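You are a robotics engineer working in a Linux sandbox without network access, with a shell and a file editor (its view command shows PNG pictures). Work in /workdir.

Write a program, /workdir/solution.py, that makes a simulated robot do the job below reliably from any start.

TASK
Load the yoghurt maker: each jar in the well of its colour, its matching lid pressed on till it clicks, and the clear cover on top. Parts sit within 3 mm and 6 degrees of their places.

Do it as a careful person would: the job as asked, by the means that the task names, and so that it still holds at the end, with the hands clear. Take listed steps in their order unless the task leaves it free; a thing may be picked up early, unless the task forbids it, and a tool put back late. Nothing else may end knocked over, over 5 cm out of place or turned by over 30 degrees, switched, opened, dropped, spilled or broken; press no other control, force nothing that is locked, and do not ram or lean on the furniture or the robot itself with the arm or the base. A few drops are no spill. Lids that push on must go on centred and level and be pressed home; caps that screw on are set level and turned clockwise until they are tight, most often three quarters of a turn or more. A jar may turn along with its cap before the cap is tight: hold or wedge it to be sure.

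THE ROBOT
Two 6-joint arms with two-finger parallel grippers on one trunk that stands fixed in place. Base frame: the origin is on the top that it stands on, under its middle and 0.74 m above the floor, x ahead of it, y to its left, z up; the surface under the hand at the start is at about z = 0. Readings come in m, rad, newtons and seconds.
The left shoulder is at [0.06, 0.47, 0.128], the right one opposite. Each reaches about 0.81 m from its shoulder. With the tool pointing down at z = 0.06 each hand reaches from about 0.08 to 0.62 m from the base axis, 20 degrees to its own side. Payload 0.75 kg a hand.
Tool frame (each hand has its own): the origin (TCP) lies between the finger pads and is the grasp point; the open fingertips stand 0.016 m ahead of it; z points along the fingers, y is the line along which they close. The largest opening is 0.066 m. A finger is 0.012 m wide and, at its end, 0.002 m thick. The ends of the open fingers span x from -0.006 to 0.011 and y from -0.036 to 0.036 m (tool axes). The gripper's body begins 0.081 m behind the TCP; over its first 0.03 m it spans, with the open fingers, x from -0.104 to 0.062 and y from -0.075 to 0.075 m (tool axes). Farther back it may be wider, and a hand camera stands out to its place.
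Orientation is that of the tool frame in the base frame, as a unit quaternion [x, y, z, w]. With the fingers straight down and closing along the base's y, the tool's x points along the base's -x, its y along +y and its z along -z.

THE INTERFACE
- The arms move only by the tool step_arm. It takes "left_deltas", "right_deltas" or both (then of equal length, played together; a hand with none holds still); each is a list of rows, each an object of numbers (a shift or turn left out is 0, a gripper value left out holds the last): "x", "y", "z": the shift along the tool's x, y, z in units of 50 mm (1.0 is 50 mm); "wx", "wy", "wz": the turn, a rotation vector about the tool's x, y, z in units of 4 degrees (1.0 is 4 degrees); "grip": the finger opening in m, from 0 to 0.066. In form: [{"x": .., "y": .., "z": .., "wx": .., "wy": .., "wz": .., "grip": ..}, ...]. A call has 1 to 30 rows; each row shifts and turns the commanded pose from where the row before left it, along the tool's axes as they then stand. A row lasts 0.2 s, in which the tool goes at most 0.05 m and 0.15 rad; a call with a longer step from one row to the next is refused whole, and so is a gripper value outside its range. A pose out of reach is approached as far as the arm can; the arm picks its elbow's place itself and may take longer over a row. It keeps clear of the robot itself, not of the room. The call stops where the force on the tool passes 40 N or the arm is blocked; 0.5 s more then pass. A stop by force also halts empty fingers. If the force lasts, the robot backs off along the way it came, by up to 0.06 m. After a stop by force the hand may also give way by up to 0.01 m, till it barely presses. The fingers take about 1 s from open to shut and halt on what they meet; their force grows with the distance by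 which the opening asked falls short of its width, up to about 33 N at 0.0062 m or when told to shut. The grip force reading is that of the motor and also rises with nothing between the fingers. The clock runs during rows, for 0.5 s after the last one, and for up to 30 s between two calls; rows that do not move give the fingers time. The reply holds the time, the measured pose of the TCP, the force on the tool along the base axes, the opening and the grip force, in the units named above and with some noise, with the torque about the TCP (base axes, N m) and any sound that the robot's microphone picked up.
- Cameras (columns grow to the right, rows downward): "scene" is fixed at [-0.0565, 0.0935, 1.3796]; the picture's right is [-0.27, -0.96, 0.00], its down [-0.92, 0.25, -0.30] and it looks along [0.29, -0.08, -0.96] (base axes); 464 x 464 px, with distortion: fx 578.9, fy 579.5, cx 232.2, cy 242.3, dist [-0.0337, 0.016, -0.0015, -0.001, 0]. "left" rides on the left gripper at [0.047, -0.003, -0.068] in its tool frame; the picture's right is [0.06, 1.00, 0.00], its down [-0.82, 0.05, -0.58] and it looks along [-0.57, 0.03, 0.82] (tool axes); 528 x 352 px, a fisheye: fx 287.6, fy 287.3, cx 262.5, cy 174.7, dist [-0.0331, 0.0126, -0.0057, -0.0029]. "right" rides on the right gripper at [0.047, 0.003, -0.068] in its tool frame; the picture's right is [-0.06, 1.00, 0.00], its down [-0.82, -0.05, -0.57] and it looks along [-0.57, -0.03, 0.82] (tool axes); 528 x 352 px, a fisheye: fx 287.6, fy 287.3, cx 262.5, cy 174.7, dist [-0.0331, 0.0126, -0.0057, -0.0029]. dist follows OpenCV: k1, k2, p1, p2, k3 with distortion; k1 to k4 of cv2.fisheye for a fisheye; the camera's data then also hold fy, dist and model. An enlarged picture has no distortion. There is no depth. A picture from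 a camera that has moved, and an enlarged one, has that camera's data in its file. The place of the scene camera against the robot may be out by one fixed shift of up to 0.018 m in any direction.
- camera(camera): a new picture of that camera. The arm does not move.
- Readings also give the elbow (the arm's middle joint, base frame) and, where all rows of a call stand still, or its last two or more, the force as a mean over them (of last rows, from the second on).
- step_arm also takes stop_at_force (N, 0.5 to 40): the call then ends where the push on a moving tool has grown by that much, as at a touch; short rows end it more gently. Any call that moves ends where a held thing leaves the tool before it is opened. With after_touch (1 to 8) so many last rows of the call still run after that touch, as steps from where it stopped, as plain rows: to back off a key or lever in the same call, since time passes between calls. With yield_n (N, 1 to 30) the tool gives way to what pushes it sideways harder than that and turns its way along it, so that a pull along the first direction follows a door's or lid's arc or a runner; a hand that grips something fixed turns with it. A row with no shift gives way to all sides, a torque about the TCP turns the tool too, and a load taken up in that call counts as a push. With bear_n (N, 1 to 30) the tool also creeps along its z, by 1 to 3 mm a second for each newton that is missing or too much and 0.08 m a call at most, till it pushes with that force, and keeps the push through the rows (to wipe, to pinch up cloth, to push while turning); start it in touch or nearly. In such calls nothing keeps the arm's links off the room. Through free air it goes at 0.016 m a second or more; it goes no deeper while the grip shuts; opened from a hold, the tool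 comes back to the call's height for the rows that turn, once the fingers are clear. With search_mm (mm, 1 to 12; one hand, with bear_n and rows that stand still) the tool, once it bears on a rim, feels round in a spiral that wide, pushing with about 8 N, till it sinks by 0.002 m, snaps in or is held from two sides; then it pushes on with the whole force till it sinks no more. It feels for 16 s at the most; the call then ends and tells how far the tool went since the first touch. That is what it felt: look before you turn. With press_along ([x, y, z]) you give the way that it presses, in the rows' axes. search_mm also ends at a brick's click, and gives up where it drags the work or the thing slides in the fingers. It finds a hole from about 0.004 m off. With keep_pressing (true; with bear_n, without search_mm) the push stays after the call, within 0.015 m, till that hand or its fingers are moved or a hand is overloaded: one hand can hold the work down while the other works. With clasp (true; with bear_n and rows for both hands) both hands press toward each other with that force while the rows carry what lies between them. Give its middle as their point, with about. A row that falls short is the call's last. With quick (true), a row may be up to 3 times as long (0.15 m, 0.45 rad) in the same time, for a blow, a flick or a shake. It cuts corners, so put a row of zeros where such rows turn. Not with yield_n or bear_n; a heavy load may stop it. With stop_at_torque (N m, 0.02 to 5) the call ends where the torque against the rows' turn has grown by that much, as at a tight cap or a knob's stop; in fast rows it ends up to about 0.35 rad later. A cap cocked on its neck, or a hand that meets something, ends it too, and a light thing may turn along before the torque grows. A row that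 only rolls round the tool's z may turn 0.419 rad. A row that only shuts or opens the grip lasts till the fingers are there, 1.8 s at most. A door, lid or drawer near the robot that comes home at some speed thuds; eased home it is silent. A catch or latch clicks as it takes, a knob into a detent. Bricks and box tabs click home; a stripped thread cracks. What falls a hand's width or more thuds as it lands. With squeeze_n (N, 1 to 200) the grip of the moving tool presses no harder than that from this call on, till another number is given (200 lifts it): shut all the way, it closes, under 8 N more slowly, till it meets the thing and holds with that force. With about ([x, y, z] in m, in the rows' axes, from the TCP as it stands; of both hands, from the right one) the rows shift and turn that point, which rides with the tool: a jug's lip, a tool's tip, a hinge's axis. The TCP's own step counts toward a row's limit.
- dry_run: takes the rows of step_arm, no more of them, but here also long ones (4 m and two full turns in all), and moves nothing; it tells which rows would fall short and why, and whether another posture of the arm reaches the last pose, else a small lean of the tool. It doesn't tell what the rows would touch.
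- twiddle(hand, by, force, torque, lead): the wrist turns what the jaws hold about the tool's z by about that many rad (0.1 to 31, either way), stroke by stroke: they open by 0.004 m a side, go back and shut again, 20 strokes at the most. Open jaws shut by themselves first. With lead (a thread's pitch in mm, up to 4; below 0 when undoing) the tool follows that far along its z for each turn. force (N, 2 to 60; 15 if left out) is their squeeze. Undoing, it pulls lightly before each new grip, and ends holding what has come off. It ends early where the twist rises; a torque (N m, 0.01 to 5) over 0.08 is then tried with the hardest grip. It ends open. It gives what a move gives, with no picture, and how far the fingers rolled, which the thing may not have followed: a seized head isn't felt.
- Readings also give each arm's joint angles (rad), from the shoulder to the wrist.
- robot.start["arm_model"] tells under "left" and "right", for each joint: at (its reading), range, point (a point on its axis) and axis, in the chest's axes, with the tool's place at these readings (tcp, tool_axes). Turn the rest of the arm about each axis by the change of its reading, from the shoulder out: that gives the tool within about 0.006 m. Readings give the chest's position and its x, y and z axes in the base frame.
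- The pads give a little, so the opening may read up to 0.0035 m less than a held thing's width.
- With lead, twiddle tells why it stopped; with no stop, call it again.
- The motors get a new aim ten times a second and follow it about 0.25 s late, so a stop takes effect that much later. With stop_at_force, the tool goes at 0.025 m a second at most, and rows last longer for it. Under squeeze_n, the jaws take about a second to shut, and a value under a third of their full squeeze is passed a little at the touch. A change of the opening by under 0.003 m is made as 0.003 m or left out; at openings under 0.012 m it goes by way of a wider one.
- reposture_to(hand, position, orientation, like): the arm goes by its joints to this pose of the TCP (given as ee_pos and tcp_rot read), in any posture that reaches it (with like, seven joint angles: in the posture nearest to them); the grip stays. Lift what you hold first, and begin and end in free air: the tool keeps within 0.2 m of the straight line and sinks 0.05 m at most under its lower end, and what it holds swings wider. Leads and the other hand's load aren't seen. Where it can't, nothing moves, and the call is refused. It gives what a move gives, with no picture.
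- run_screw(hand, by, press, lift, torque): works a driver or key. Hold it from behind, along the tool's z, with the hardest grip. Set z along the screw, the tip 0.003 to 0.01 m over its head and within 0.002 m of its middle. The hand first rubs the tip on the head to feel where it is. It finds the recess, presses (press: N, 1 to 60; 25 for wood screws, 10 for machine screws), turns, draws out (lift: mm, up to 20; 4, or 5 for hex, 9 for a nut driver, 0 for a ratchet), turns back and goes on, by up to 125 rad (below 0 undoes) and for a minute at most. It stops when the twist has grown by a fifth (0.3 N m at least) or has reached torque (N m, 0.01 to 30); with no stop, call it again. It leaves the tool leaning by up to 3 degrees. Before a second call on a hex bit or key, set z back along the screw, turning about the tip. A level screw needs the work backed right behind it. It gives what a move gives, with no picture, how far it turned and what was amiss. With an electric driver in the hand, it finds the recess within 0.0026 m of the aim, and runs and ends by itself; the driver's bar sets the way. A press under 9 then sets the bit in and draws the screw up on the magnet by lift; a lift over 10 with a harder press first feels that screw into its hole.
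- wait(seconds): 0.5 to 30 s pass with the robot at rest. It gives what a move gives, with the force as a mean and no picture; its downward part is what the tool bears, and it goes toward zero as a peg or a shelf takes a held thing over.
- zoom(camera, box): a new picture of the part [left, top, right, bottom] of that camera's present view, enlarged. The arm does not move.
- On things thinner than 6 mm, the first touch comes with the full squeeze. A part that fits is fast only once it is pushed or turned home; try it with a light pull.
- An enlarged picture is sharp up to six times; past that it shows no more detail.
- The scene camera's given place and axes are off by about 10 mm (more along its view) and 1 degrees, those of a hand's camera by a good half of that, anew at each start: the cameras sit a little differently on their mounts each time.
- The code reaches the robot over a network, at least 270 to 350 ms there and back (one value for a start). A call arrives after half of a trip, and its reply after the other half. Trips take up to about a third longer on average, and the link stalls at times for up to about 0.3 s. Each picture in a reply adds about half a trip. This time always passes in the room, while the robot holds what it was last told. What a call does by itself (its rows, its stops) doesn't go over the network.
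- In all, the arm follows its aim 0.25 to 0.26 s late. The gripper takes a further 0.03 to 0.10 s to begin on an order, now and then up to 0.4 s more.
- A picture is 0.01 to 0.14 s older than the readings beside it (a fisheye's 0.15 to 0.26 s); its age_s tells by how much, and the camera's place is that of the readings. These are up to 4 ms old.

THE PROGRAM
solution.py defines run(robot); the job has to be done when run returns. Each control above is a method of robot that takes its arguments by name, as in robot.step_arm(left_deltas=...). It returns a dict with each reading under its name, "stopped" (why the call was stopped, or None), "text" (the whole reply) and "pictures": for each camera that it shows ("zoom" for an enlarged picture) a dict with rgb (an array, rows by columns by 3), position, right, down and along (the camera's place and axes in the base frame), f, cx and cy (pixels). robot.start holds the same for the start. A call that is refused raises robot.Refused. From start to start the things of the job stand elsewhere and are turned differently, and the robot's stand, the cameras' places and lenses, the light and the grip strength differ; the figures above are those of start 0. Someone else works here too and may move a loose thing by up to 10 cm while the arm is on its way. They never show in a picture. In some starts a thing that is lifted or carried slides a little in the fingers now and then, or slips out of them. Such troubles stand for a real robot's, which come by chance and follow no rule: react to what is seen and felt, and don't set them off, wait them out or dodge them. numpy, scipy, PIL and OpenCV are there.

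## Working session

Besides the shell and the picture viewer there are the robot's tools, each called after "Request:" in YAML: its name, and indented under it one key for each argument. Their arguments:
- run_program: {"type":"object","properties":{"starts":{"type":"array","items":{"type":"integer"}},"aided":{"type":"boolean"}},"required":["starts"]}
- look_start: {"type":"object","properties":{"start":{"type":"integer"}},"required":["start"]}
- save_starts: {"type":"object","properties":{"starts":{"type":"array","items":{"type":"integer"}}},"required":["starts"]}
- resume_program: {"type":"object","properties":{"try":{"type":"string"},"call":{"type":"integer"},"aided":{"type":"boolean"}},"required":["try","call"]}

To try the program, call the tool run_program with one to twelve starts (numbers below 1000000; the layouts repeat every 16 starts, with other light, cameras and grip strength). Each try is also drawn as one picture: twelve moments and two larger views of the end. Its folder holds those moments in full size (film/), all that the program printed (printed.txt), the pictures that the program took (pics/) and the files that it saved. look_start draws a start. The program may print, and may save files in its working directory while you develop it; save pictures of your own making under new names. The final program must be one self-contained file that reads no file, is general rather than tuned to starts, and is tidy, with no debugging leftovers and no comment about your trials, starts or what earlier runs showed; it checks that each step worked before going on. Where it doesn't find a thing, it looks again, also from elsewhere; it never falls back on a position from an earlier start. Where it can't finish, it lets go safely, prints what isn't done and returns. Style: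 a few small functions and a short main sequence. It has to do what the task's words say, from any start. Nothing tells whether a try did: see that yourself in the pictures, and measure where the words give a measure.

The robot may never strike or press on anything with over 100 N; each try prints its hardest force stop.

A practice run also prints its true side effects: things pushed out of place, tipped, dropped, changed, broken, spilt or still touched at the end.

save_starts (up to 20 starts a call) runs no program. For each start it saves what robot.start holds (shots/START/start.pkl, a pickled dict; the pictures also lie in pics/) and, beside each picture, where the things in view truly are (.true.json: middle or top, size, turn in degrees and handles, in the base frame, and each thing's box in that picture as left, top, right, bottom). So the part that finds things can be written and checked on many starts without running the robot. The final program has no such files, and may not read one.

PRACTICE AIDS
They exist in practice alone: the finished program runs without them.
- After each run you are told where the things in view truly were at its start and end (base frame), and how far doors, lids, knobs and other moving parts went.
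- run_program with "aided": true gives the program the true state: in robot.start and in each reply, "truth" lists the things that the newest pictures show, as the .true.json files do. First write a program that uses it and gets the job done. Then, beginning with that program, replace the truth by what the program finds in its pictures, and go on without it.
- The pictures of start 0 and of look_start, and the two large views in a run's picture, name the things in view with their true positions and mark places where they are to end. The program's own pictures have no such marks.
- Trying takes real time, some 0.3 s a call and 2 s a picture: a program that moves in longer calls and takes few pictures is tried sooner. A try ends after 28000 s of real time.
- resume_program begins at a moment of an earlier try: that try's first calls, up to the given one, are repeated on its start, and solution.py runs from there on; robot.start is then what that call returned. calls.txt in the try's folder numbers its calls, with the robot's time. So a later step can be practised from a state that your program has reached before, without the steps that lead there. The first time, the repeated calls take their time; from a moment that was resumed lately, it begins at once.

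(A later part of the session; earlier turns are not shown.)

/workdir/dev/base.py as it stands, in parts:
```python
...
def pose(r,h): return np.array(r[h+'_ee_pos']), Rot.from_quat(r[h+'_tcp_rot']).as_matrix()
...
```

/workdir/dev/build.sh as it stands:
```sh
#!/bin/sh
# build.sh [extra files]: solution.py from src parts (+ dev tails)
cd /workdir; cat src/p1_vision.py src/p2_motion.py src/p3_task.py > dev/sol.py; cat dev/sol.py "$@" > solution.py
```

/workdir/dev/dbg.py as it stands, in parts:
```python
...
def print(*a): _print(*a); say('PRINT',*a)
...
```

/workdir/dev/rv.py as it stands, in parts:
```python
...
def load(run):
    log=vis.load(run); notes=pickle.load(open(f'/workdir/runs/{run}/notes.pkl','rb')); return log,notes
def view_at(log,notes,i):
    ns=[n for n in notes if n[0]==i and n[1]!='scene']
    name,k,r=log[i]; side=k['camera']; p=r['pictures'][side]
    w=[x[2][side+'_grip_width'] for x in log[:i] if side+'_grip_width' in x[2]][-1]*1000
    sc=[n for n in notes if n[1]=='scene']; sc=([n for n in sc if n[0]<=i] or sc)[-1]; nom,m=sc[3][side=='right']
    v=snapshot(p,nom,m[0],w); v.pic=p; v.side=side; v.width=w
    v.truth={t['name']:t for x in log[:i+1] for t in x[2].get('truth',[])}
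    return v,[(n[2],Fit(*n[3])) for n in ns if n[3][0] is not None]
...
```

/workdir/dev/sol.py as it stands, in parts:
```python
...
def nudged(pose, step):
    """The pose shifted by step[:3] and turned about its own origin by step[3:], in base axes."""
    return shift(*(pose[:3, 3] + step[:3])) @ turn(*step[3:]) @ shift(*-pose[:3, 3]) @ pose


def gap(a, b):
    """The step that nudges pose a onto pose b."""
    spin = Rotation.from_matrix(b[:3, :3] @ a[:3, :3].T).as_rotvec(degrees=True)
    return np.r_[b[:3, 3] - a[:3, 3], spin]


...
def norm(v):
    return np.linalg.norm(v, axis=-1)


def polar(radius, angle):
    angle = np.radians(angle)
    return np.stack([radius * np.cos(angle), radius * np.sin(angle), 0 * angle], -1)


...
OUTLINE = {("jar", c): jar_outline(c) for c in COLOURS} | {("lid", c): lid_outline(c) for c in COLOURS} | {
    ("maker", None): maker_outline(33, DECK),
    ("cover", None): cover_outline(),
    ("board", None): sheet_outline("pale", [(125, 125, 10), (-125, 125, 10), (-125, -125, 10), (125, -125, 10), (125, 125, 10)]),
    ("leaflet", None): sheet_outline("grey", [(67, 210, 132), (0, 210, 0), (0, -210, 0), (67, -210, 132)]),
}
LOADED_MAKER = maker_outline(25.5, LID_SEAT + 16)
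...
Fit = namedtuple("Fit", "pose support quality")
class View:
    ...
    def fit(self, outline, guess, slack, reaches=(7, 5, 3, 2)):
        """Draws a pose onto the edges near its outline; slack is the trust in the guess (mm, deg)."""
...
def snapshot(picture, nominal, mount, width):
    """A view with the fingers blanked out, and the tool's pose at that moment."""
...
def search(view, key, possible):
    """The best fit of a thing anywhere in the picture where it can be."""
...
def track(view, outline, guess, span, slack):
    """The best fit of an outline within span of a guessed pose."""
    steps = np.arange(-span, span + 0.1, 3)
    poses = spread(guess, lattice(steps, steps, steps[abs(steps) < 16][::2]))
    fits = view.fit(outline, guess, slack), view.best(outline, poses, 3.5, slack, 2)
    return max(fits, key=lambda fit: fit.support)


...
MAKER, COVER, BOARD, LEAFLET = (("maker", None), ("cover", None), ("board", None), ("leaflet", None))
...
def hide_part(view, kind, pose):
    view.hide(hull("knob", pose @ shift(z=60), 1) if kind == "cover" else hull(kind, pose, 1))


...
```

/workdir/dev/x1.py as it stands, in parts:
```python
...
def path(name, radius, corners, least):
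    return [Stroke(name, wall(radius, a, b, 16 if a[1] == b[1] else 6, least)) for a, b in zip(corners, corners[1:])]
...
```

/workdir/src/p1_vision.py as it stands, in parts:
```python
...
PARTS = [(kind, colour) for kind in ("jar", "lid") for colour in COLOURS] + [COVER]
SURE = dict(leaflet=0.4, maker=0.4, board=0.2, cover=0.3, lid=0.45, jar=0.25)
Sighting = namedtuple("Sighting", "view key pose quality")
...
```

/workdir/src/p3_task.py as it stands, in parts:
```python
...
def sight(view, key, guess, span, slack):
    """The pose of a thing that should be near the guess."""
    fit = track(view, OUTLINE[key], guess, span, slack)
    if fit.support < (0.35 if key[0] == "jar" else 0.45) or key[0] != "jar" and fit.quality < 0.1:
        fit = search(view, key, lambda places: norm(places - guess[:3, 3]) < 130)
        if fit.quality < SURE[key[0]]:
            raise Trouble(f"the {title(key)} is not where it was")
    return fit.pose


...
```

Request:
run_program:
  starts: [4,8,3]
  aided: true

```text
start 4: the program ran to its end; ended at 712 s after 470 calls; force stops 0; side effects: none; picture: runs/015_start4/film.png
truly, at the start (base frame, m): yoghurt maker middle [0.321, -0.103, 0.025], turned -73.0 degrees; cherry yoghurt jar middle [0.424, 0.098, 0.046], turned -94.0 degrees; blueberry yoghurt jar middle [0.47, 0.293, 0.046], turned 178.0 degrees; lemon yoghurt jar middle [0.384, 0.298, 0.046], turned 6.0 degrees; apple yoghurt jar middle [0.339, 0.194, 0.046], turned -162.0 degrees; clear cover middle [0.301, -0.423, 0.041], turned -164.0 degrees; red jar lid middle [0.214, 0.195, 0.016], turned 35.0 degrees; blue jar lid middle [0.259, 0.109, 0.018], turned 86.0 degrees; yellow jar lid middle [0.302, 0.286, 0.018], turned -77.0 degrees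; green jar lid middle [0.457, 0.179, 0.018], turned 139.0 degrees; yoghurt leaflet middle [0.616, -0.096, 0.133], turned -90.0 degrees; yoghurt board middle [0.347, 0.186, 0.005], turned -94.0 degrees; light switch rocker middle [0.735, 0.4, 0.353], turned to -7.0 degrees (shut -7.0, open 7.0)
truly, at the end (base frame, m): yoghurt maker middle [0.321, -0.103, 0.025], turned -73.0 degrees; cherry yoghurt jar middle [0.372, -0.129, 0.05], turned 154.0 degrees; blueberry yoghurt jar middle [0.348, -0.055, 0.05], turned -112.0 degrees; lemon yoghurt jar middle [0.272, -0.078, 0.05], turned -13.0 degrees; apple yoghurt jar middle [0.296, -0.152, 0.05], turned -137.0 degrees; clear cover middle [0.32, -0.104, 0.083], turned -149.0 degrees; red jar lid middle [0.372, -0.129, 0.084], turned 105.0 degrees; blue jar lid middle [0.348, -0.055, 0.084], turned 44.0 degrees; yellow jar lid middle [0.272, -0.078, 0.085], turned -96.0 degrees; green jar lid middle [0.296, -0.152, 0.084], turned 25.0 degrees; yoghurt board middle [0.347, 0.186, 0.005], turned -94.0 degrees
truly, parts that move: light switch rocker turns from -7 (shut) to 7 (open) degrees: -7 at the start, -7 to -7 on the way, -7 at the end
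The yoghurt maker is loaded.

start 8: the program ran to its end; ended at 745 s after 469 calls; force stops 0; side effects: none; picture: runs/015_start8/film.png
truly, at the start (base frame, m): yoghurt maker middle [0.333, -0.112, 0.025], turned -70.0 degrees; cherry yoghurt jar middle [0.437, 0.135, 0.046], turned 170.0 degrees; blueberry yoghurt jar middle [0.526, 0.291, 0.025], turned -94.0 degrees; lemon yoghurt jar middle [0.313, 0.31, 0.046], turned 65.0 degrees; apple yoghurt jar middle [0.336, 0.2, 0.046], turned -139.0 degrees; clear cover middle [0.294, -0.361, 0.041], turned -92.0 degrees; red jar lid middle [0.346, 0.098, 0.018], turned 79.0 degrees; blue jar lid middle [0.261, 0.107, 0.018], turned 90.0 degrees; yellow jar lid middle [0.209, 0.305, 0.014], turned -93.0 degrees; green jar lid middle [0.241, 0.182, 0.018], turned -162.0 degrees; yoghurt board middle [0.344, 0.191, 0.005], turned -90.0 degrees; yoghurt leaflet middle [0.606, -0.003, 0.133], turned -89.0 degrees; light switch rocker middle [0.735, 0.4, 0.353], turned to -7.0 degrees (shut -7.0, open 7.0)
truly, at the end (base frame, m): yoghurt maker middle [0.333, -0.112, 0.025], turned -70.0 degrees; cherry yoghurt jar middle [0.384, -0.136, 0.05], turned 124.0 degrees; blueberry yoghurt jar middle [0.357, -0.062, 0.05], turned -137.0 degrees; lemon yoghurt jar middle [0.282, -0.089, 0.05], turned 28.0 degrees; apple yoghurt jar middle [0.309, -0.162, 0.05], turned 146.0 degrees; clear cover middle [0.333, -0.114, 0.083], turned -54.0 degrees; red jar lid middle [0.384, -0.136, 0.084], turned 50.0 degrees; blue jar lid middle [0.357, -0.062, 0.084], turned 74.0 degrees; yellow jar lid middle [0.282, -0.089, 0.084], turned 33.0 degrees; green jar lid middle [0.309, -0.162, 0.084],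 turned 85.0 degrees; yoghurt board middle [0.344, 0.191, 0.005], turned -90.0 degrees
truly, parts that move: light switch rocker turns from -7 (shut) to 7 (open) degrees: -7 at the start, -7 to -7 on the way, -7 at the end
The yoghurt maker is loaded.

start 3: the program ran to its end; ended at 863 s after 546 calls; force stops 0; side effects: none; picture: runs/015_start3/film.png
truly, at the start (base frame, m): yoghurt maker middle [0.353, -0.105, 0.025], turned -17.0 degrees; cherry yoghurt jar middle [0.404, 0.07, 0.046], turned 26.0 degrees; blueberry yoghurt jar middle [0.455, 0.253, 0.046], turned -63.0 degrees; lemon yoghurt jar middle [0.345, 0.258, 0.046], turned -90.0 degrees; apple yoghurt jar middle [0.451, 0.165, 0.046], turned 17.0 degrees; clear cover middle [0.309, -0.372, 0.041], turned 32.0 degrees; red jar lid middle [0.347, 0.18, 0.018], turned -2.0 degrees; blue jar lid middle [0.3, 0.106, 0.018], turned -177.0 degrees; yellow jar lid middle [0.211, 0.306, 0.013], turned 157.0 degrees; green jar lid middle [0.233, 0.18, 0.018], turned -88.0 degrees; yoghurt board middle [0.345, 0.175, 0.005], turned -90.0 degrees; yoghurt leaflet middle [0.609, -0.088, 0.133], turned -92.0 degrees; light switch rocker middle [0.735, 0.4, 0.353], turned to -7.0 degrees (shut -7.0, open 7.0)
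truly, at the end (base frame, m): yoghurt maker middle [0.353, -0.105, 0.025], turned -17.0 degrees; cherry yoghurt jar middle [0.404, -0.078, 0.05], turned 85.0 degrees; blueberry yoghurt jar middle [0.327, -0.056, 0.05], turned -4.0 degrees; lemon yoghurt jar middle [0.305, -0.13, 0.05], turned 89.0 degrees; apple yoghurt jar middle [0.38, -0.153, 0.05], turned -103.0 degrees; clear cover middle [0.354, -0.104, 0.083], turned 32.0 degrees; red jar lid middle [0.404, -0.078, 0.084], turned -47.0 degrees; blue jar lid middle [0.327, -0.056, 0.084], turned -146.0 degrees; yellow jar lid middle [0.305, -0.13, 0.084], turned 6.0 degrees; green jar lid middle [0.38, -0.153, 0.084], turned -130.0 degrees; yoghurt board middle [0.345, 0.175, 0.005], turned -90.0 degrees
truly, parts that move: light switch rocker turns from -7 (shut) to 7 (open) degrees: -7 at the start, -7 to -7 on the way, -7 at the end
Setback: the maker is not where it was
The yoghurt maker is loaded.
```

```bash
cd /workdir && for s in 4 8 3; do echo == $s; grep "^\[" runs/015_start$s/trace.txt | grep -E "press|SEATED.*(lid|cover)|HOLD|PRINT|!" | sed 's/step_arm stopped in//; s/the force on the tool changed by as much as was asked; the commanded pose now//' | cut -c1-130; done
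```

```text
== 4
[33]   HOLD [ 0.6  0.   1.6 -0.1 -0.   0. ]
[47]   HOLD [-0.8 -0.   0.2 -0.  -1.1  0. ]
[53]   HOLD [-0.1  0.  -0.   0.  -0.1 -0. ]
[111]   HOLD [ 1.2 -0.8  5.3  0.9 -0.1 -0.2]
[161]   HOLD [ 1.1 -0.4  4.7  0.5 -0.1 -0.1]
[236]   HOLD [ 1.3  0.1  0.6  0.   1.9 -0. ]
[268]  SEATED blue lid [ 0.1 -0.2  1.9] t0.8 true [ 0.7 -1.4  1. ] t0
[272]    !  row 13 (left hand):  l snap
[272]  press 25 True F [-0.3, 0.9, 1.5]
[276]  SEATED blue lid [-0.6 -0.5  0.7] t0.7 true [ 0.7 -1.4  0. ] t0
[295]   HOLD [ 0.2  0.   0.2  0.2  1.5 -0.1]
[330]  SEATED red lid [ 0.5  0.1 -0.1] t0.4 true [0.6 0.3 1. ] t0
[334]    !  row 6 (right hand):  l snap
[334]  press 25 True F [-2.2, -3.5, 0.8]
[338]  SEATED red lid [ 0.  -0.1 -0.9] t0.5 true [1.6 0.3 0. ] t0
[380]   HOLD [ 0.4  0.2  0.6 -0.1  2.4  0. ]
[390]  SEATED green lid [ 0.6 -0.2  0.6] t1.1 true [1.3 0.4 1. ] t0
[394]    !  row 5 (right hand):  l snap
[394]  press 25 True F [1.6, 1.4, 1.3]
[398]  SEATED green lid [ 1.5 -0.1 -0.1] t1.0 true [1.3 0.4 0. ] t0
[427]  SEATED yellow lid [ 0.5 -1.6  1.4] t1.0 true [ 1.4 -1.3  1. ] t0
[430]    ! step_arm None snap
[431]    !  row 12 (left hand):  l None
[431]  press 25 True F [-0.5, 5.0, 1.8]
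[435]  SEATED yellow lid [-0.1 -0.9  1.3] t0.9 true [ 0.4 -1.3  1. ] t0
[466]  SEATED cover [-5.5 -1.7  1.9] t2.9 true [-1. -1.  0.] t0
[470] PRINT The yoghurt maker is loaded.
== 8
[67]   HOLD [-0.2  0.7  1.4 -0.5 -0.3 -0.5]
[207]   HOLD [ 0.8 -0.  -0.4  0.1  0.9 -0. ]
[275]  SEATED blue lid [ 0.5 -1.1  0.6] t5.7 true [ 1.3 -0.8  1. ] t0
[279]    !  row 14 (left hand):  l snap
[279]  press 25 True F [-7.1, 11.7, -4.0]
[283]  SEATED blue lid [-0.5 -0.2  0.6] t1.2 true [ 0.3 -0.8  0. ] t0
[329]  SEATED red lid [1.  0.5 1.4] t1.1 true [0.2 0.7 1. ] t0
[333]    !  row 8 (right hand):  l snap
[333]  press 25 True F [0.9, -0.1, 3.7]
[337]  SEATED red lid [ 0.7 -0.  -0.1] t0.7 true [ 0.2 -0.3  0. ] t0
[355]   HOLD [ 1.2  0.   2.1 -0.3 -2.2  0.1]
[386]  SEATED green lid [-0.4  0.8  1.4] t0.9 true [-0.3  0.8  1. ] t0
[390]    !  row 7 (right hand):  l snap
[390]  press 25 True F [-2.3, -2.1, 0.8]
[394]  SEATED green lid [-0.2  0.9 -0.5] t0.7 true [-0.3  0.8  0. ] t0
[425]  SEATED yellow lid [-0.1 -1.4 -0.4] t6.5 true [-1.2 -0.7  1. ] t0
[429]    !  row 13 (left hand):  l snap
[429]  press 25 True F [-2.5, 7.7, -0.4]
[433]  SEATED yellow lid [-1.1 -0.9 -0.7] t1.3 true [-0.2 -0.7  0. ] t0
[461]   HOLD [2.8 0.  0.  0.  2.4 0. ]
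[465]  SEATED cover [-1.4 -3.1 -0.3] t2.6 true [ 0. -2.  0.] t0
[469] PRINT The yoghurt maker is loaded.
== 3
[120]   HOLD [ 0.6  0.7 -0.2 -0.8  0.8  0.2]
[244]   HOLD [ 0.4  0.2 -0.2 -0.1  0.4  0. ]
[274]  SEATED blue lid [-1.1  0.1  1.9] t1.3 true [-0.7 -0.4  1. ] t0
[278]    !  row 10 (left hand):  l snap
[278]  press 25 True F [-3.2, 7.3, 0.0]
[282]  SEATED blue lid [ 0.  -0.2  0.8] t1.1 true [ 0.3 -1.4  0. ] t0
[319] PRINT Setback: the maker is not where it was
[374]  SEATED red lid [1.  0.2 1.3] t0.6 true [1.6 0.7 1. ] t0
[378]    !  row 9 (right hand):  l snap
[378]  press 25 True F [-6.1, -6.0, -2.5]
[382]  SEATED red lid [ 1.4  0.1 -0.9] t0.6 true [1.6 0.7 0. ] t0
[431]  SEATED green lid [-0.8  0.9 -0.9] t1.8 true [-0.3  0.4  1. ] t0
[435]    !  row 7 (right hand):  l snap
[435]  press 25 True F [-3.7, -2.8, 0.5]
[439]  SEATED green lid [-0.9  2.4 -3.2] t3.1 true [0.7 1.4 0. ] t0
[487]   HOLD [ 0.9 -0.1 -0.3 -0.2  6.5 -0. ]
[497]  SEATED yellow lid [1.1 1.2 0.1] t0.2 true [1.4 1.3 1. ] t0
[501]    !  row 7 (right hand):  l snap
[501]  press 25 True F [-4.5, -7.4, -1.8]
[505]  SEATED yellow lid [-0.3 -0.1  0.8] t2.4 true [1.4 0.3 0. ] t0
[521]   HOLD [ 0.1 -0.   0.4  0.   0.2 -0. ]
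[538]   HOLD [ 1.3  0.3 -0.2 -0.2  1.  -0. ]
[542]  SEATED cover [-1.3  1.1  2.9] t1.5 true [1. 1. 0.] t0
[546] PRINT The yoghurt maker is loaded.
```

```bash
cd /workdir && cat dev/calls.py; python dev/calls.py 015_start4 left 422 436; python - <<'E'
import pickle
log=pickle.load(open('/workdir/runs/015_start4/log.pkl','rb'))
for i in (426,427,428,429,430,431,432,435):
    n,k,r=log[i]
    print(i,n,[ (t['name'],t['centre'],t['tilt']) for t in r.get('truth',[]) if 'yellow' in t['name'] or 'lemon' in t['name']])
print(log[430][2]['text'][:1200])
print([t for t in log[435][2]['truth'] if 'yellow' in t['name']])
E
grep "^\[" runs/015_start3/trace.txt | awk -F'[][]' '$2>=305 && $2<=320' | cut -c1-150
```

```text
import sys; sys.path.insert(0,'/workdir/dev')
from tv import *
log=vis.load(sys.argv[1]); side=sys.argv[2]
for i in range(int(sys.argv[3]),min(len(log),int(sys.argv[4])+1)):
    n,k,r=log[i]
    if side+'_ee_pos' not in r: print(i,n); continue
    rows=k.get(side+'_deltas',[]); P=tool_pose(r,side)
    s=np.sum([[x.get(a,0) for a in ('x','y','z')] for x in rows],0)*50 if rows else ''
    print(i,n[:4],len(rows),s,{a:b for a,b in k.items() if 'deltas' not in a and a!='press_along'} or '','at',P[:3,3],'z',swing(-UP,P[:3,2])[:2],'h%.0f'%heading(P),'F',r[side+'_force'],'w%.1f'%(1000*r[side+'_grip_width']),(r['stopped'] or '')[:60],r.get('heard') or '')
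422 step 6 [ 2.5  1.6 13.3]  at [270.8 -75.5 103.5] z [ -8.  -10.4] h-24 F [4.9, -13.0, 1.4] w51.2  
423 camera
424 step 1 [0 0 0]  at [270.8 -74.9 101.6] z [ -7.9 -10.5] h-24 F [4.8, -13.1, 2.1] w64.0  
425 step 6 [ -3.7  -2.6 -57.5]  at [262.7 -70.5 149.7] z [ -7.9 -10.5] h-23 F [1.9, -5.2, -4.2] w64.0  
426 step 1 [0 0 0]  at [262.6 -70.4 150.5] z [ -8.  -10.6] h-23 F [1.8, -5.2, -4.7] w64.0  
427 camera
428 step 1 [0 0 0]  at [263.  -71.6 154.2] z [ -8.4 -10.7] h-24 F [5.7, -19.7, 3.5] w0.0  
429 step 3 [ 2.9 -3.  29.9]  at [263.6 -76.3 139.2] z [ -5.7 -13.5] h-23 F [-4.7, 15.9, -4.2] w0.0  
430 step 4 [ 4.1  1.7 14.9]  at [264.  -76.1 111.1] z [ -5.5 -13.5] h-24 F [5.4, -19.3, 1.9] w0.0  snap
431 step 20 [20.2 -0.5 77.4] {'stop_at_force': 25} at [263.9 -78.2 111.1] z [ -9.  -15.3] h-24 F [-0.5, 5.0, 1.8] w0.0 stopped in row 12 (left hand): the force on the tool changed 
432 step 1 [0 0 0]  at [263.7 -78.3 111.2] z [ -9.1 -15.2] h-24 F [0.6, -2.5, 1.7] w13.0  
433 step 6 [ -2.   -3.1 -54.6]  at [253.  -72.9 149.4] z [ -8.1 -14.7] h-24 F [2.1, -4.1, -5.0] w13.0  
434 step 1 [0 0 0]  at [252.7 -73.3 152.1] z [ -8.5 -14.6] h-24 F [4.2, -11.7, 0.1] w65.4  
435 camera
436 step 16 [  54.3  473.7 -107.1]  at [289.2 410.3 235.3] z [-2.2  0.1] h-0 F [3.2, -0.3, -0.6] w65.4  
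426 step_arm [('lemon yoghurt jar', [0.273, -0.078, 0.05], 0), ('yellow jar lid', [0.273, -0.078, 0.085], 0)]
427 camera [('lemon yoghurt jar', [0.273, -0.078, 0.05], 0), ('yellow jar lid', [0.273, -0.078, 0.085], 0)]
428 step_arm [('lemon yoghurt jar', [0.273, -0.078, 0.05], 0), ('yellow jar lid', [0.273, -0.078, 0.085], 0)]
429 step_arm [('lemon yoghurt jar', [0.273, -0.078, 0.05], 0), ('yellow jar lid', [0.273, -0.078, 0.085], 0)]
430 step_arm [('lemon yoghurt jar', [0.273, -0.078, 0.05], 0), ('yellow jar lid', [0.273, -0.078, 0.085], 0)]
431 step_arm [('lemon yoghurt jar', [0.272, -0.078, 0.05], 1), ('yellow jar lid', [0.272, -0.079, 0.086], 1)]
432 step_arm [('lemon yoghurt jar', [0.272, -0.078, 0.05], 0), ('yellow jar lid', [0.272, -0.078, 0.085], 0)]
435 camera [('lemon yoghurt jar', [0.272, -0.078, 0.05], 0), ('yellow jar lid', [0.272, -0.078, 0.085], 0)]
clock: 652.6
left_ee_pos: [0.264, -0.0761, 0.1111]
left_tcp_rot: [0.204, 0.971, -0.023, 0.125]
left_force: [5.4, -19.3, 1.9]
left_torque: [0.21, 0.19, 0.01]
left_grip_width: 0.0
left_finger_force: 18.7
left_joint angles: [1.281, 0.763, 0.0, 0.806, -0.199, 1.415, 0.881]
left_elbow: [0.1319, 0.2298, 0.3039]
right_ee_pos: [0.2886, -0.4105, 0.2398]
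right_tcp_rot: [0.001, 1.0, 0.013, 0.001]
right_force: [0.1, 0.1, -0.6]
right_torque: [-0.01, -0.01, 0.0]
right_grip_width: 0.066
right_finger_force: 0.0
right_joint angles: [0.234, -0.412, 0.0, 1.939, 0.026, 1.606, 0.236]
right_elbow: [-0.004, -0.4849, 0.4271]
left joints allow a turn about the tool's z of: [3.84, -2.094]
chest position: [0.0, 0.0, 0.1282]
chest axes: [[1.0, 0.0, 0.0], [0.0, 1.0, 0.0], [0.0, 0.0, 1.0]]
heard: snap
[{'name': 'yellow jar lid', 'centre': [0.272, -0.078, 0.085], 'size': [0.052, 0.052, 0.016], 'yaw': -96.0, 'tilt': 0, 'foot_top_z': [0.077, 0.093]}]
[307]   track red lid s93 q69 [-1.5  1.  -1.2  0.3 -1.7 -0. ]
[309]   track red lid s89 q74 [-2.3 -0.3  0.5  1.2 -1.2  0. ]
[311]   track red lid s83 q65 [-0.9 -0.1 -0.1 -1.8  0.9 -0.1]
[313]   track red lid s88 q70 [-0.1 -0.2  0.2 -0.3  1.2 -0. ]
[315]   track red lid s92 q69 [ 0.2 -0.3 -0.1  0.1 -0.3  0. ]
[315]  took True w 50.8 [ 0.7  0.1 -0.7 -1.2  0.1  0.3]
[319]   track red lid s94 q58 [ 0.   0.  -0.1  0.3 -0.5 -0. ]
[319]   track maker s61 q9 [-2.7 -1.8  2.9 -2.1  0.5 -0. ]
[319] PRINT Setback: the maker is not where it was
```

```bash
cd /workdir && python dev/rv.py 015_start3 319 >/dev/null; grep -h "track maker" runs/01[45]_*/trace.txt | awk '{print substr($4,2), substr($5,2)}' | sort -n -k2 | head -30 | tr '\n' ';'
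```

```text
44 2;48 2;51 2;43 4;49 4;50 4;45 6;46 6;43 7;45 7;53 7;45 8;49 8;49 8;57 8;48 9;51 9;51 9;53 9;56 9;57 9;61 9;61 9;50 10;51 10;53 10;54 10;56 10;60 10;50 11;
```

View /workdir/pics/rv.png

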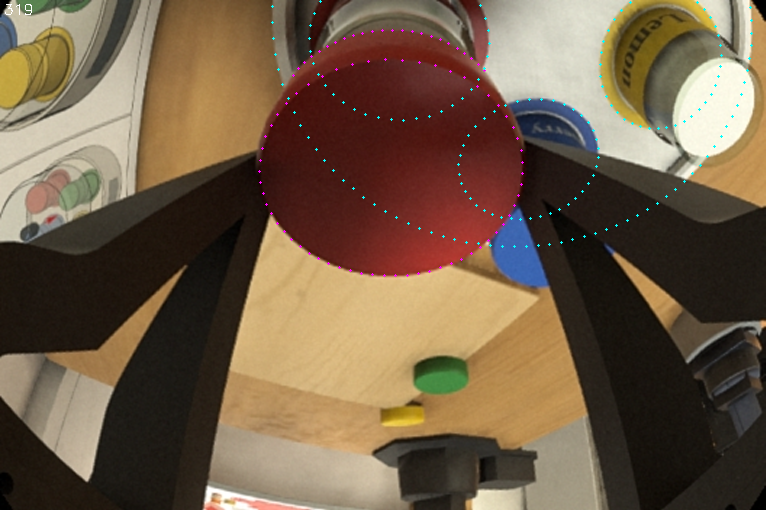

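```bash
cd /workdir && cat dev/rv.py | head -40; cat > dev/t30.py <<'E'
"""maker quality in every survey of runs"""
import sys; sys.path.insert(0,'/workdir/dev')
from rv import *
for run in sorted(os.path.basename(r) for a in sys.argv[1:] for r in glob.glob(f'/workdir/runs/{a}*')):
    log,notes=load(run); sc=[n for n in notes if n[1]=='scene']
    for n in sc[1:]:
        idx=[]; i=n[0]
        while len(idx)<8:
            if log[i][0]=='camera': idx.append(i)
            i-=1
        o=[]
        for i in idx[::-1]:
            p=log[i][2]['pictures']; side=list(p)[0]; nom,mt=n[3][side=='right']; v=snapshot(p[side],nom,mt[0],66)
            T={t['name']:t for t in log[i][2]['truth']}
            f=search(v,MAKER,lambda p:p[:,0]<650)
            if f.pose is not None: o.append('%d:s%d/q%d%s'%(i,100*f.support,100*f.quality,'' if 'yoghurt maker' in T and norm(f.pose[:2,3]-1000*np.array(T['yoghurt maker']['centre'][:2]))<35 else 'X'))
        print(run,n[0],'todo',len(n[2]),' '.join(o))
E
python dev/t30.py 014 015
```

```text
"""rebuild views + fits of a run from notes.pkl: usage rv.py RUN idx... [RUN idx...]"""
import sys; sys.path.insert(0,'/workdir/dev')
from tv import *
def load(run):
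    log=vis.load(run); notes=pickle.load(open(f'/workdir/runs/{run}/notes.pkl','rb')); return log,notes
def view_at(log,notes,i):
    ns=[n for n in notes if n[0]==i and n[1]!='scene']
    name,k,r=log[i]; side=k['camera']; p=r['pictures'][side]
    w=[x[2][side+'_grip_width'] for x in log[:i] if side+'_grip_width' in x[2]][-1]*1000
    sc=[n for n in notes if n[1]=='scene']; sc=([n for n in sc if n[0]<=i] or sc)[-1]; nom,m=sc[3][side=='right']
    v=snapshot(p,nom,m[0],w); v.pic=p; v.side=side; v.width=w
    v.truth={t['name']:t for x in log[:i+1] for t in x[2].get('truth',[])}
    return v,[(n[2],Fit(*n[3])) for n in ns if n[3][0] is not None]
if __name__=='__main__':
    ims=[]; s=1.45 if len([a for a in sys.argv[1:] if '_' not in a])<=4 else 1
    for a in sys.argv[1:]:
        if '_' in a: log,notes=load(a); continue
        v,fits=view_at(log,notes,int(a)); im=overlay(v,[] if os.environ.get('RAW') else list(dict(fits).items()),s); cv2.putText(im,a,(3,14),0,.5,(255,255,255),1); ims.append(im)
    vis.save('rv',ims,2 if s>1 else 3)
014_start10 164 todo 12 147:s22/q1X 149:s18/q0X 151:s80/q41 153:s30/q3X 157:s11/q0X 159:s73/q26 161:s92/q77 163:s84/q59
014_start10 459 todo 11 443:s15/q0X 445:s13/q0X 447:s22/q1X 449:s68/q36 452:s68/q31 454:s82/q46 456:s70/q25 458:s66/q40
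014_start10 495 todo 11 479:s16/q0X 481:s18/q0X 483:s18/q0X 485:s69/q37 488:s69/q31 490:s84/q46 492:s69/q26 494:s67/q41
014_start13 449 todo 12 433:s21/q1X 435:s71/q28 437:s70/q27 442:s12/q0X 444:s64/q27 446:s78/q51 448:s74/q30
014_start3 179 todo 12 162:s13/q0X 164:s24/q0X 166:s79/q24 169:s44/q3 172:s84/q61 174:s92/q44 176:s89/q53 178:s90/q67
014_start3 206 todo 12 189:s81/q24 191:s81/q47 193:s43/q3 195:s28/q1X 198:s78/q24 200:s86/q58 202:s97/q72 204:s88/q59
014_start3 231 todo 12 215:s80/q21 217:s81/q49 219:s22/q0X 221:s14/q0X 224:s80/q27 226:s86/q56 228:s96/q72 230:s87/q58
014_start4 68 todo 12 51:s19/q0X 53:s96/q52 55:s97/q69 57:s26/q2X 61:s12/q0X 63:s97/q71 65:s98/q80 67:s98/q68X
014_start4 205 todo 12 189:s18/q1X 191:s96/q52 193:s98/q68 195:s29/q2X 198:s12/q0X 200:s97/q71 202:s98/q81 204:s98/q69X
014_start4 337 todo 12 321:s20/q0X 323:s58/q9 325:s87/q53 327:s34/q1X 330:s11/q0X 332:s87/q56 334:s98/q80 336:s95/q64X
014_start8 64 todo 12 48:s23/q1X 50:s94/q47 52:s27/q1X 54:s13/q0X 57:s95/q44 59:s98/q82 61:s98/q82 63:s97/q68
014_start8 101 todo 12 85:s38/q2X 87:s90/q44 89:s28/q1X 91:s12/q0X 94:s95/q43 96:s98/q82 98:s98/q82 100:s97/q68
014_start8 427 todo 12 410:s16/q0X 412:s70/q20 414:s76/q30 416:s15/q0X 420:s51/q3 422:s72/q40 424:s79/q47 426:s71/q34X
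014_start9 54 todo 12 37:s18/q1X 39:s96/q51 41:s98/q84 43:s25/q1X 46:s10/q0X 48:s92/q22 50:s98/q86 52:s16/q0X
015_start3 349 todo 12 330:s81/q22 332:s72/q35 334:s48/q4 336:s15/q0X 340:s72/q18 343:s72/q37 345:s85/q54 347:s74/q41
```

```bash
cd /workdir && cat > dev/t31.py <<'E'
"""true vs false track support for the maker"""
import sys; sys.path.insert(0,'/workdir/dev')
from rv import *
from multiprocessing import Pool
def job(run):
    log,notes=load(run); out=[]; rng=np.random.default_rng(0); last=None
    for n in notes:
        if n[1]!='over': continue
        i,key=n[0],n[2]
        v,fits=view_at(log,notes,i); M=dict(fits)[MAKER].pose; hide_part(v,key[0],n[3][0]); O=LOADED_MAKER if key==COVER else OUTLINE[MAKER]
        t=v.fit(O,M,(10,4)); f=Fit(0,0,0)
        if key!=last:
            f=max((track(v,O,nudged(M,np.r_[polar(rng.uniform(45,100),rng.uniform(0,360))[:2],0,0,0,rng.uniform(-15,15)]),24,(10,4)) for _ in range(3)),key=lambda f:f.support*(norm(gap(f.pose,M)[:3])>8))
        out.append((['jar','lid','cover'].index(key[0]),t.support,t.quality,f.support,f.quality)); last=key
    return out
runs=sorted(os.path.basename(r) for a in sys.argv[1:] for r in glob.glob(f'/workdir/runs/{a}*'))
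R=np.array(sum(Pool(2).map(job,runs),[]))
for k in range(3):
    r=100*R[R[:,0]==k]; f=r[r[:,3]>0]
    print(k,len(r),'true s',np.sort(r[:,1])[:6],'q',np.sort(r[:,2])[:6],'false s',np.sort(f[:,3])[-6:],'q',np.sort(f[:,4])[-4:])
E
python dev/t31.py 015 014_start1 014_start9
```

```text
0 238 true s [59.1 59.6 61.  61.8 62.  63.3] q [15.3 16.  17.2 17.2 17.6 17.7] false s [34.8 37.  38.5 42.3 44.1 45.2] q [ 3.5  5.8  6.1 11.3]
1 143 true s [59.1 59.8 59.8 59.8 60.2 60.4] q [12.9 15.7 15.9 15.9 16.1 16.2] false s [34.4 37.3 38.8 38.9 40.  52.5] q [ 2.4  3.1  4.3 11.6]
2 46 true s [42.1 43.8 45.2 47.5 47.6 48.3] q [2.3 2.4 4.5 4.7 4.9 7.1] false s [ 9.8 10.2 13.4 13.6 14.  14. ] q [0.4 0.5 0.6 0.6]
```

```bash
cd /workdir && python - <<'E'
p=open('src/p1_vision.py').read()
p=p.replace("SURE = dict(leaflet=0.4, maker=0.4,","SURE = dict(leaflet=0.4, maker=0.2,")
open('src/p1_vision.py','w').write(p)
p=open('src/p3_task.py').read()
p=p.replace('''    if fit.support < (0.35 if key[0] == "jar" else 0.45) or key[0] != "jar" and fit.quality < 0.1:
''','''    support, quality = dict(jar=(0.35, 0), maker=(0.5, 0.05)).get(key[0], (0.45, 0.1))
    if fit.support < support or fit.quality < quality:
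''')
open('src/p3_task.py','w').write(p)
E
dev/build.sh dev/dbg.py
```

```text
(no output)
```

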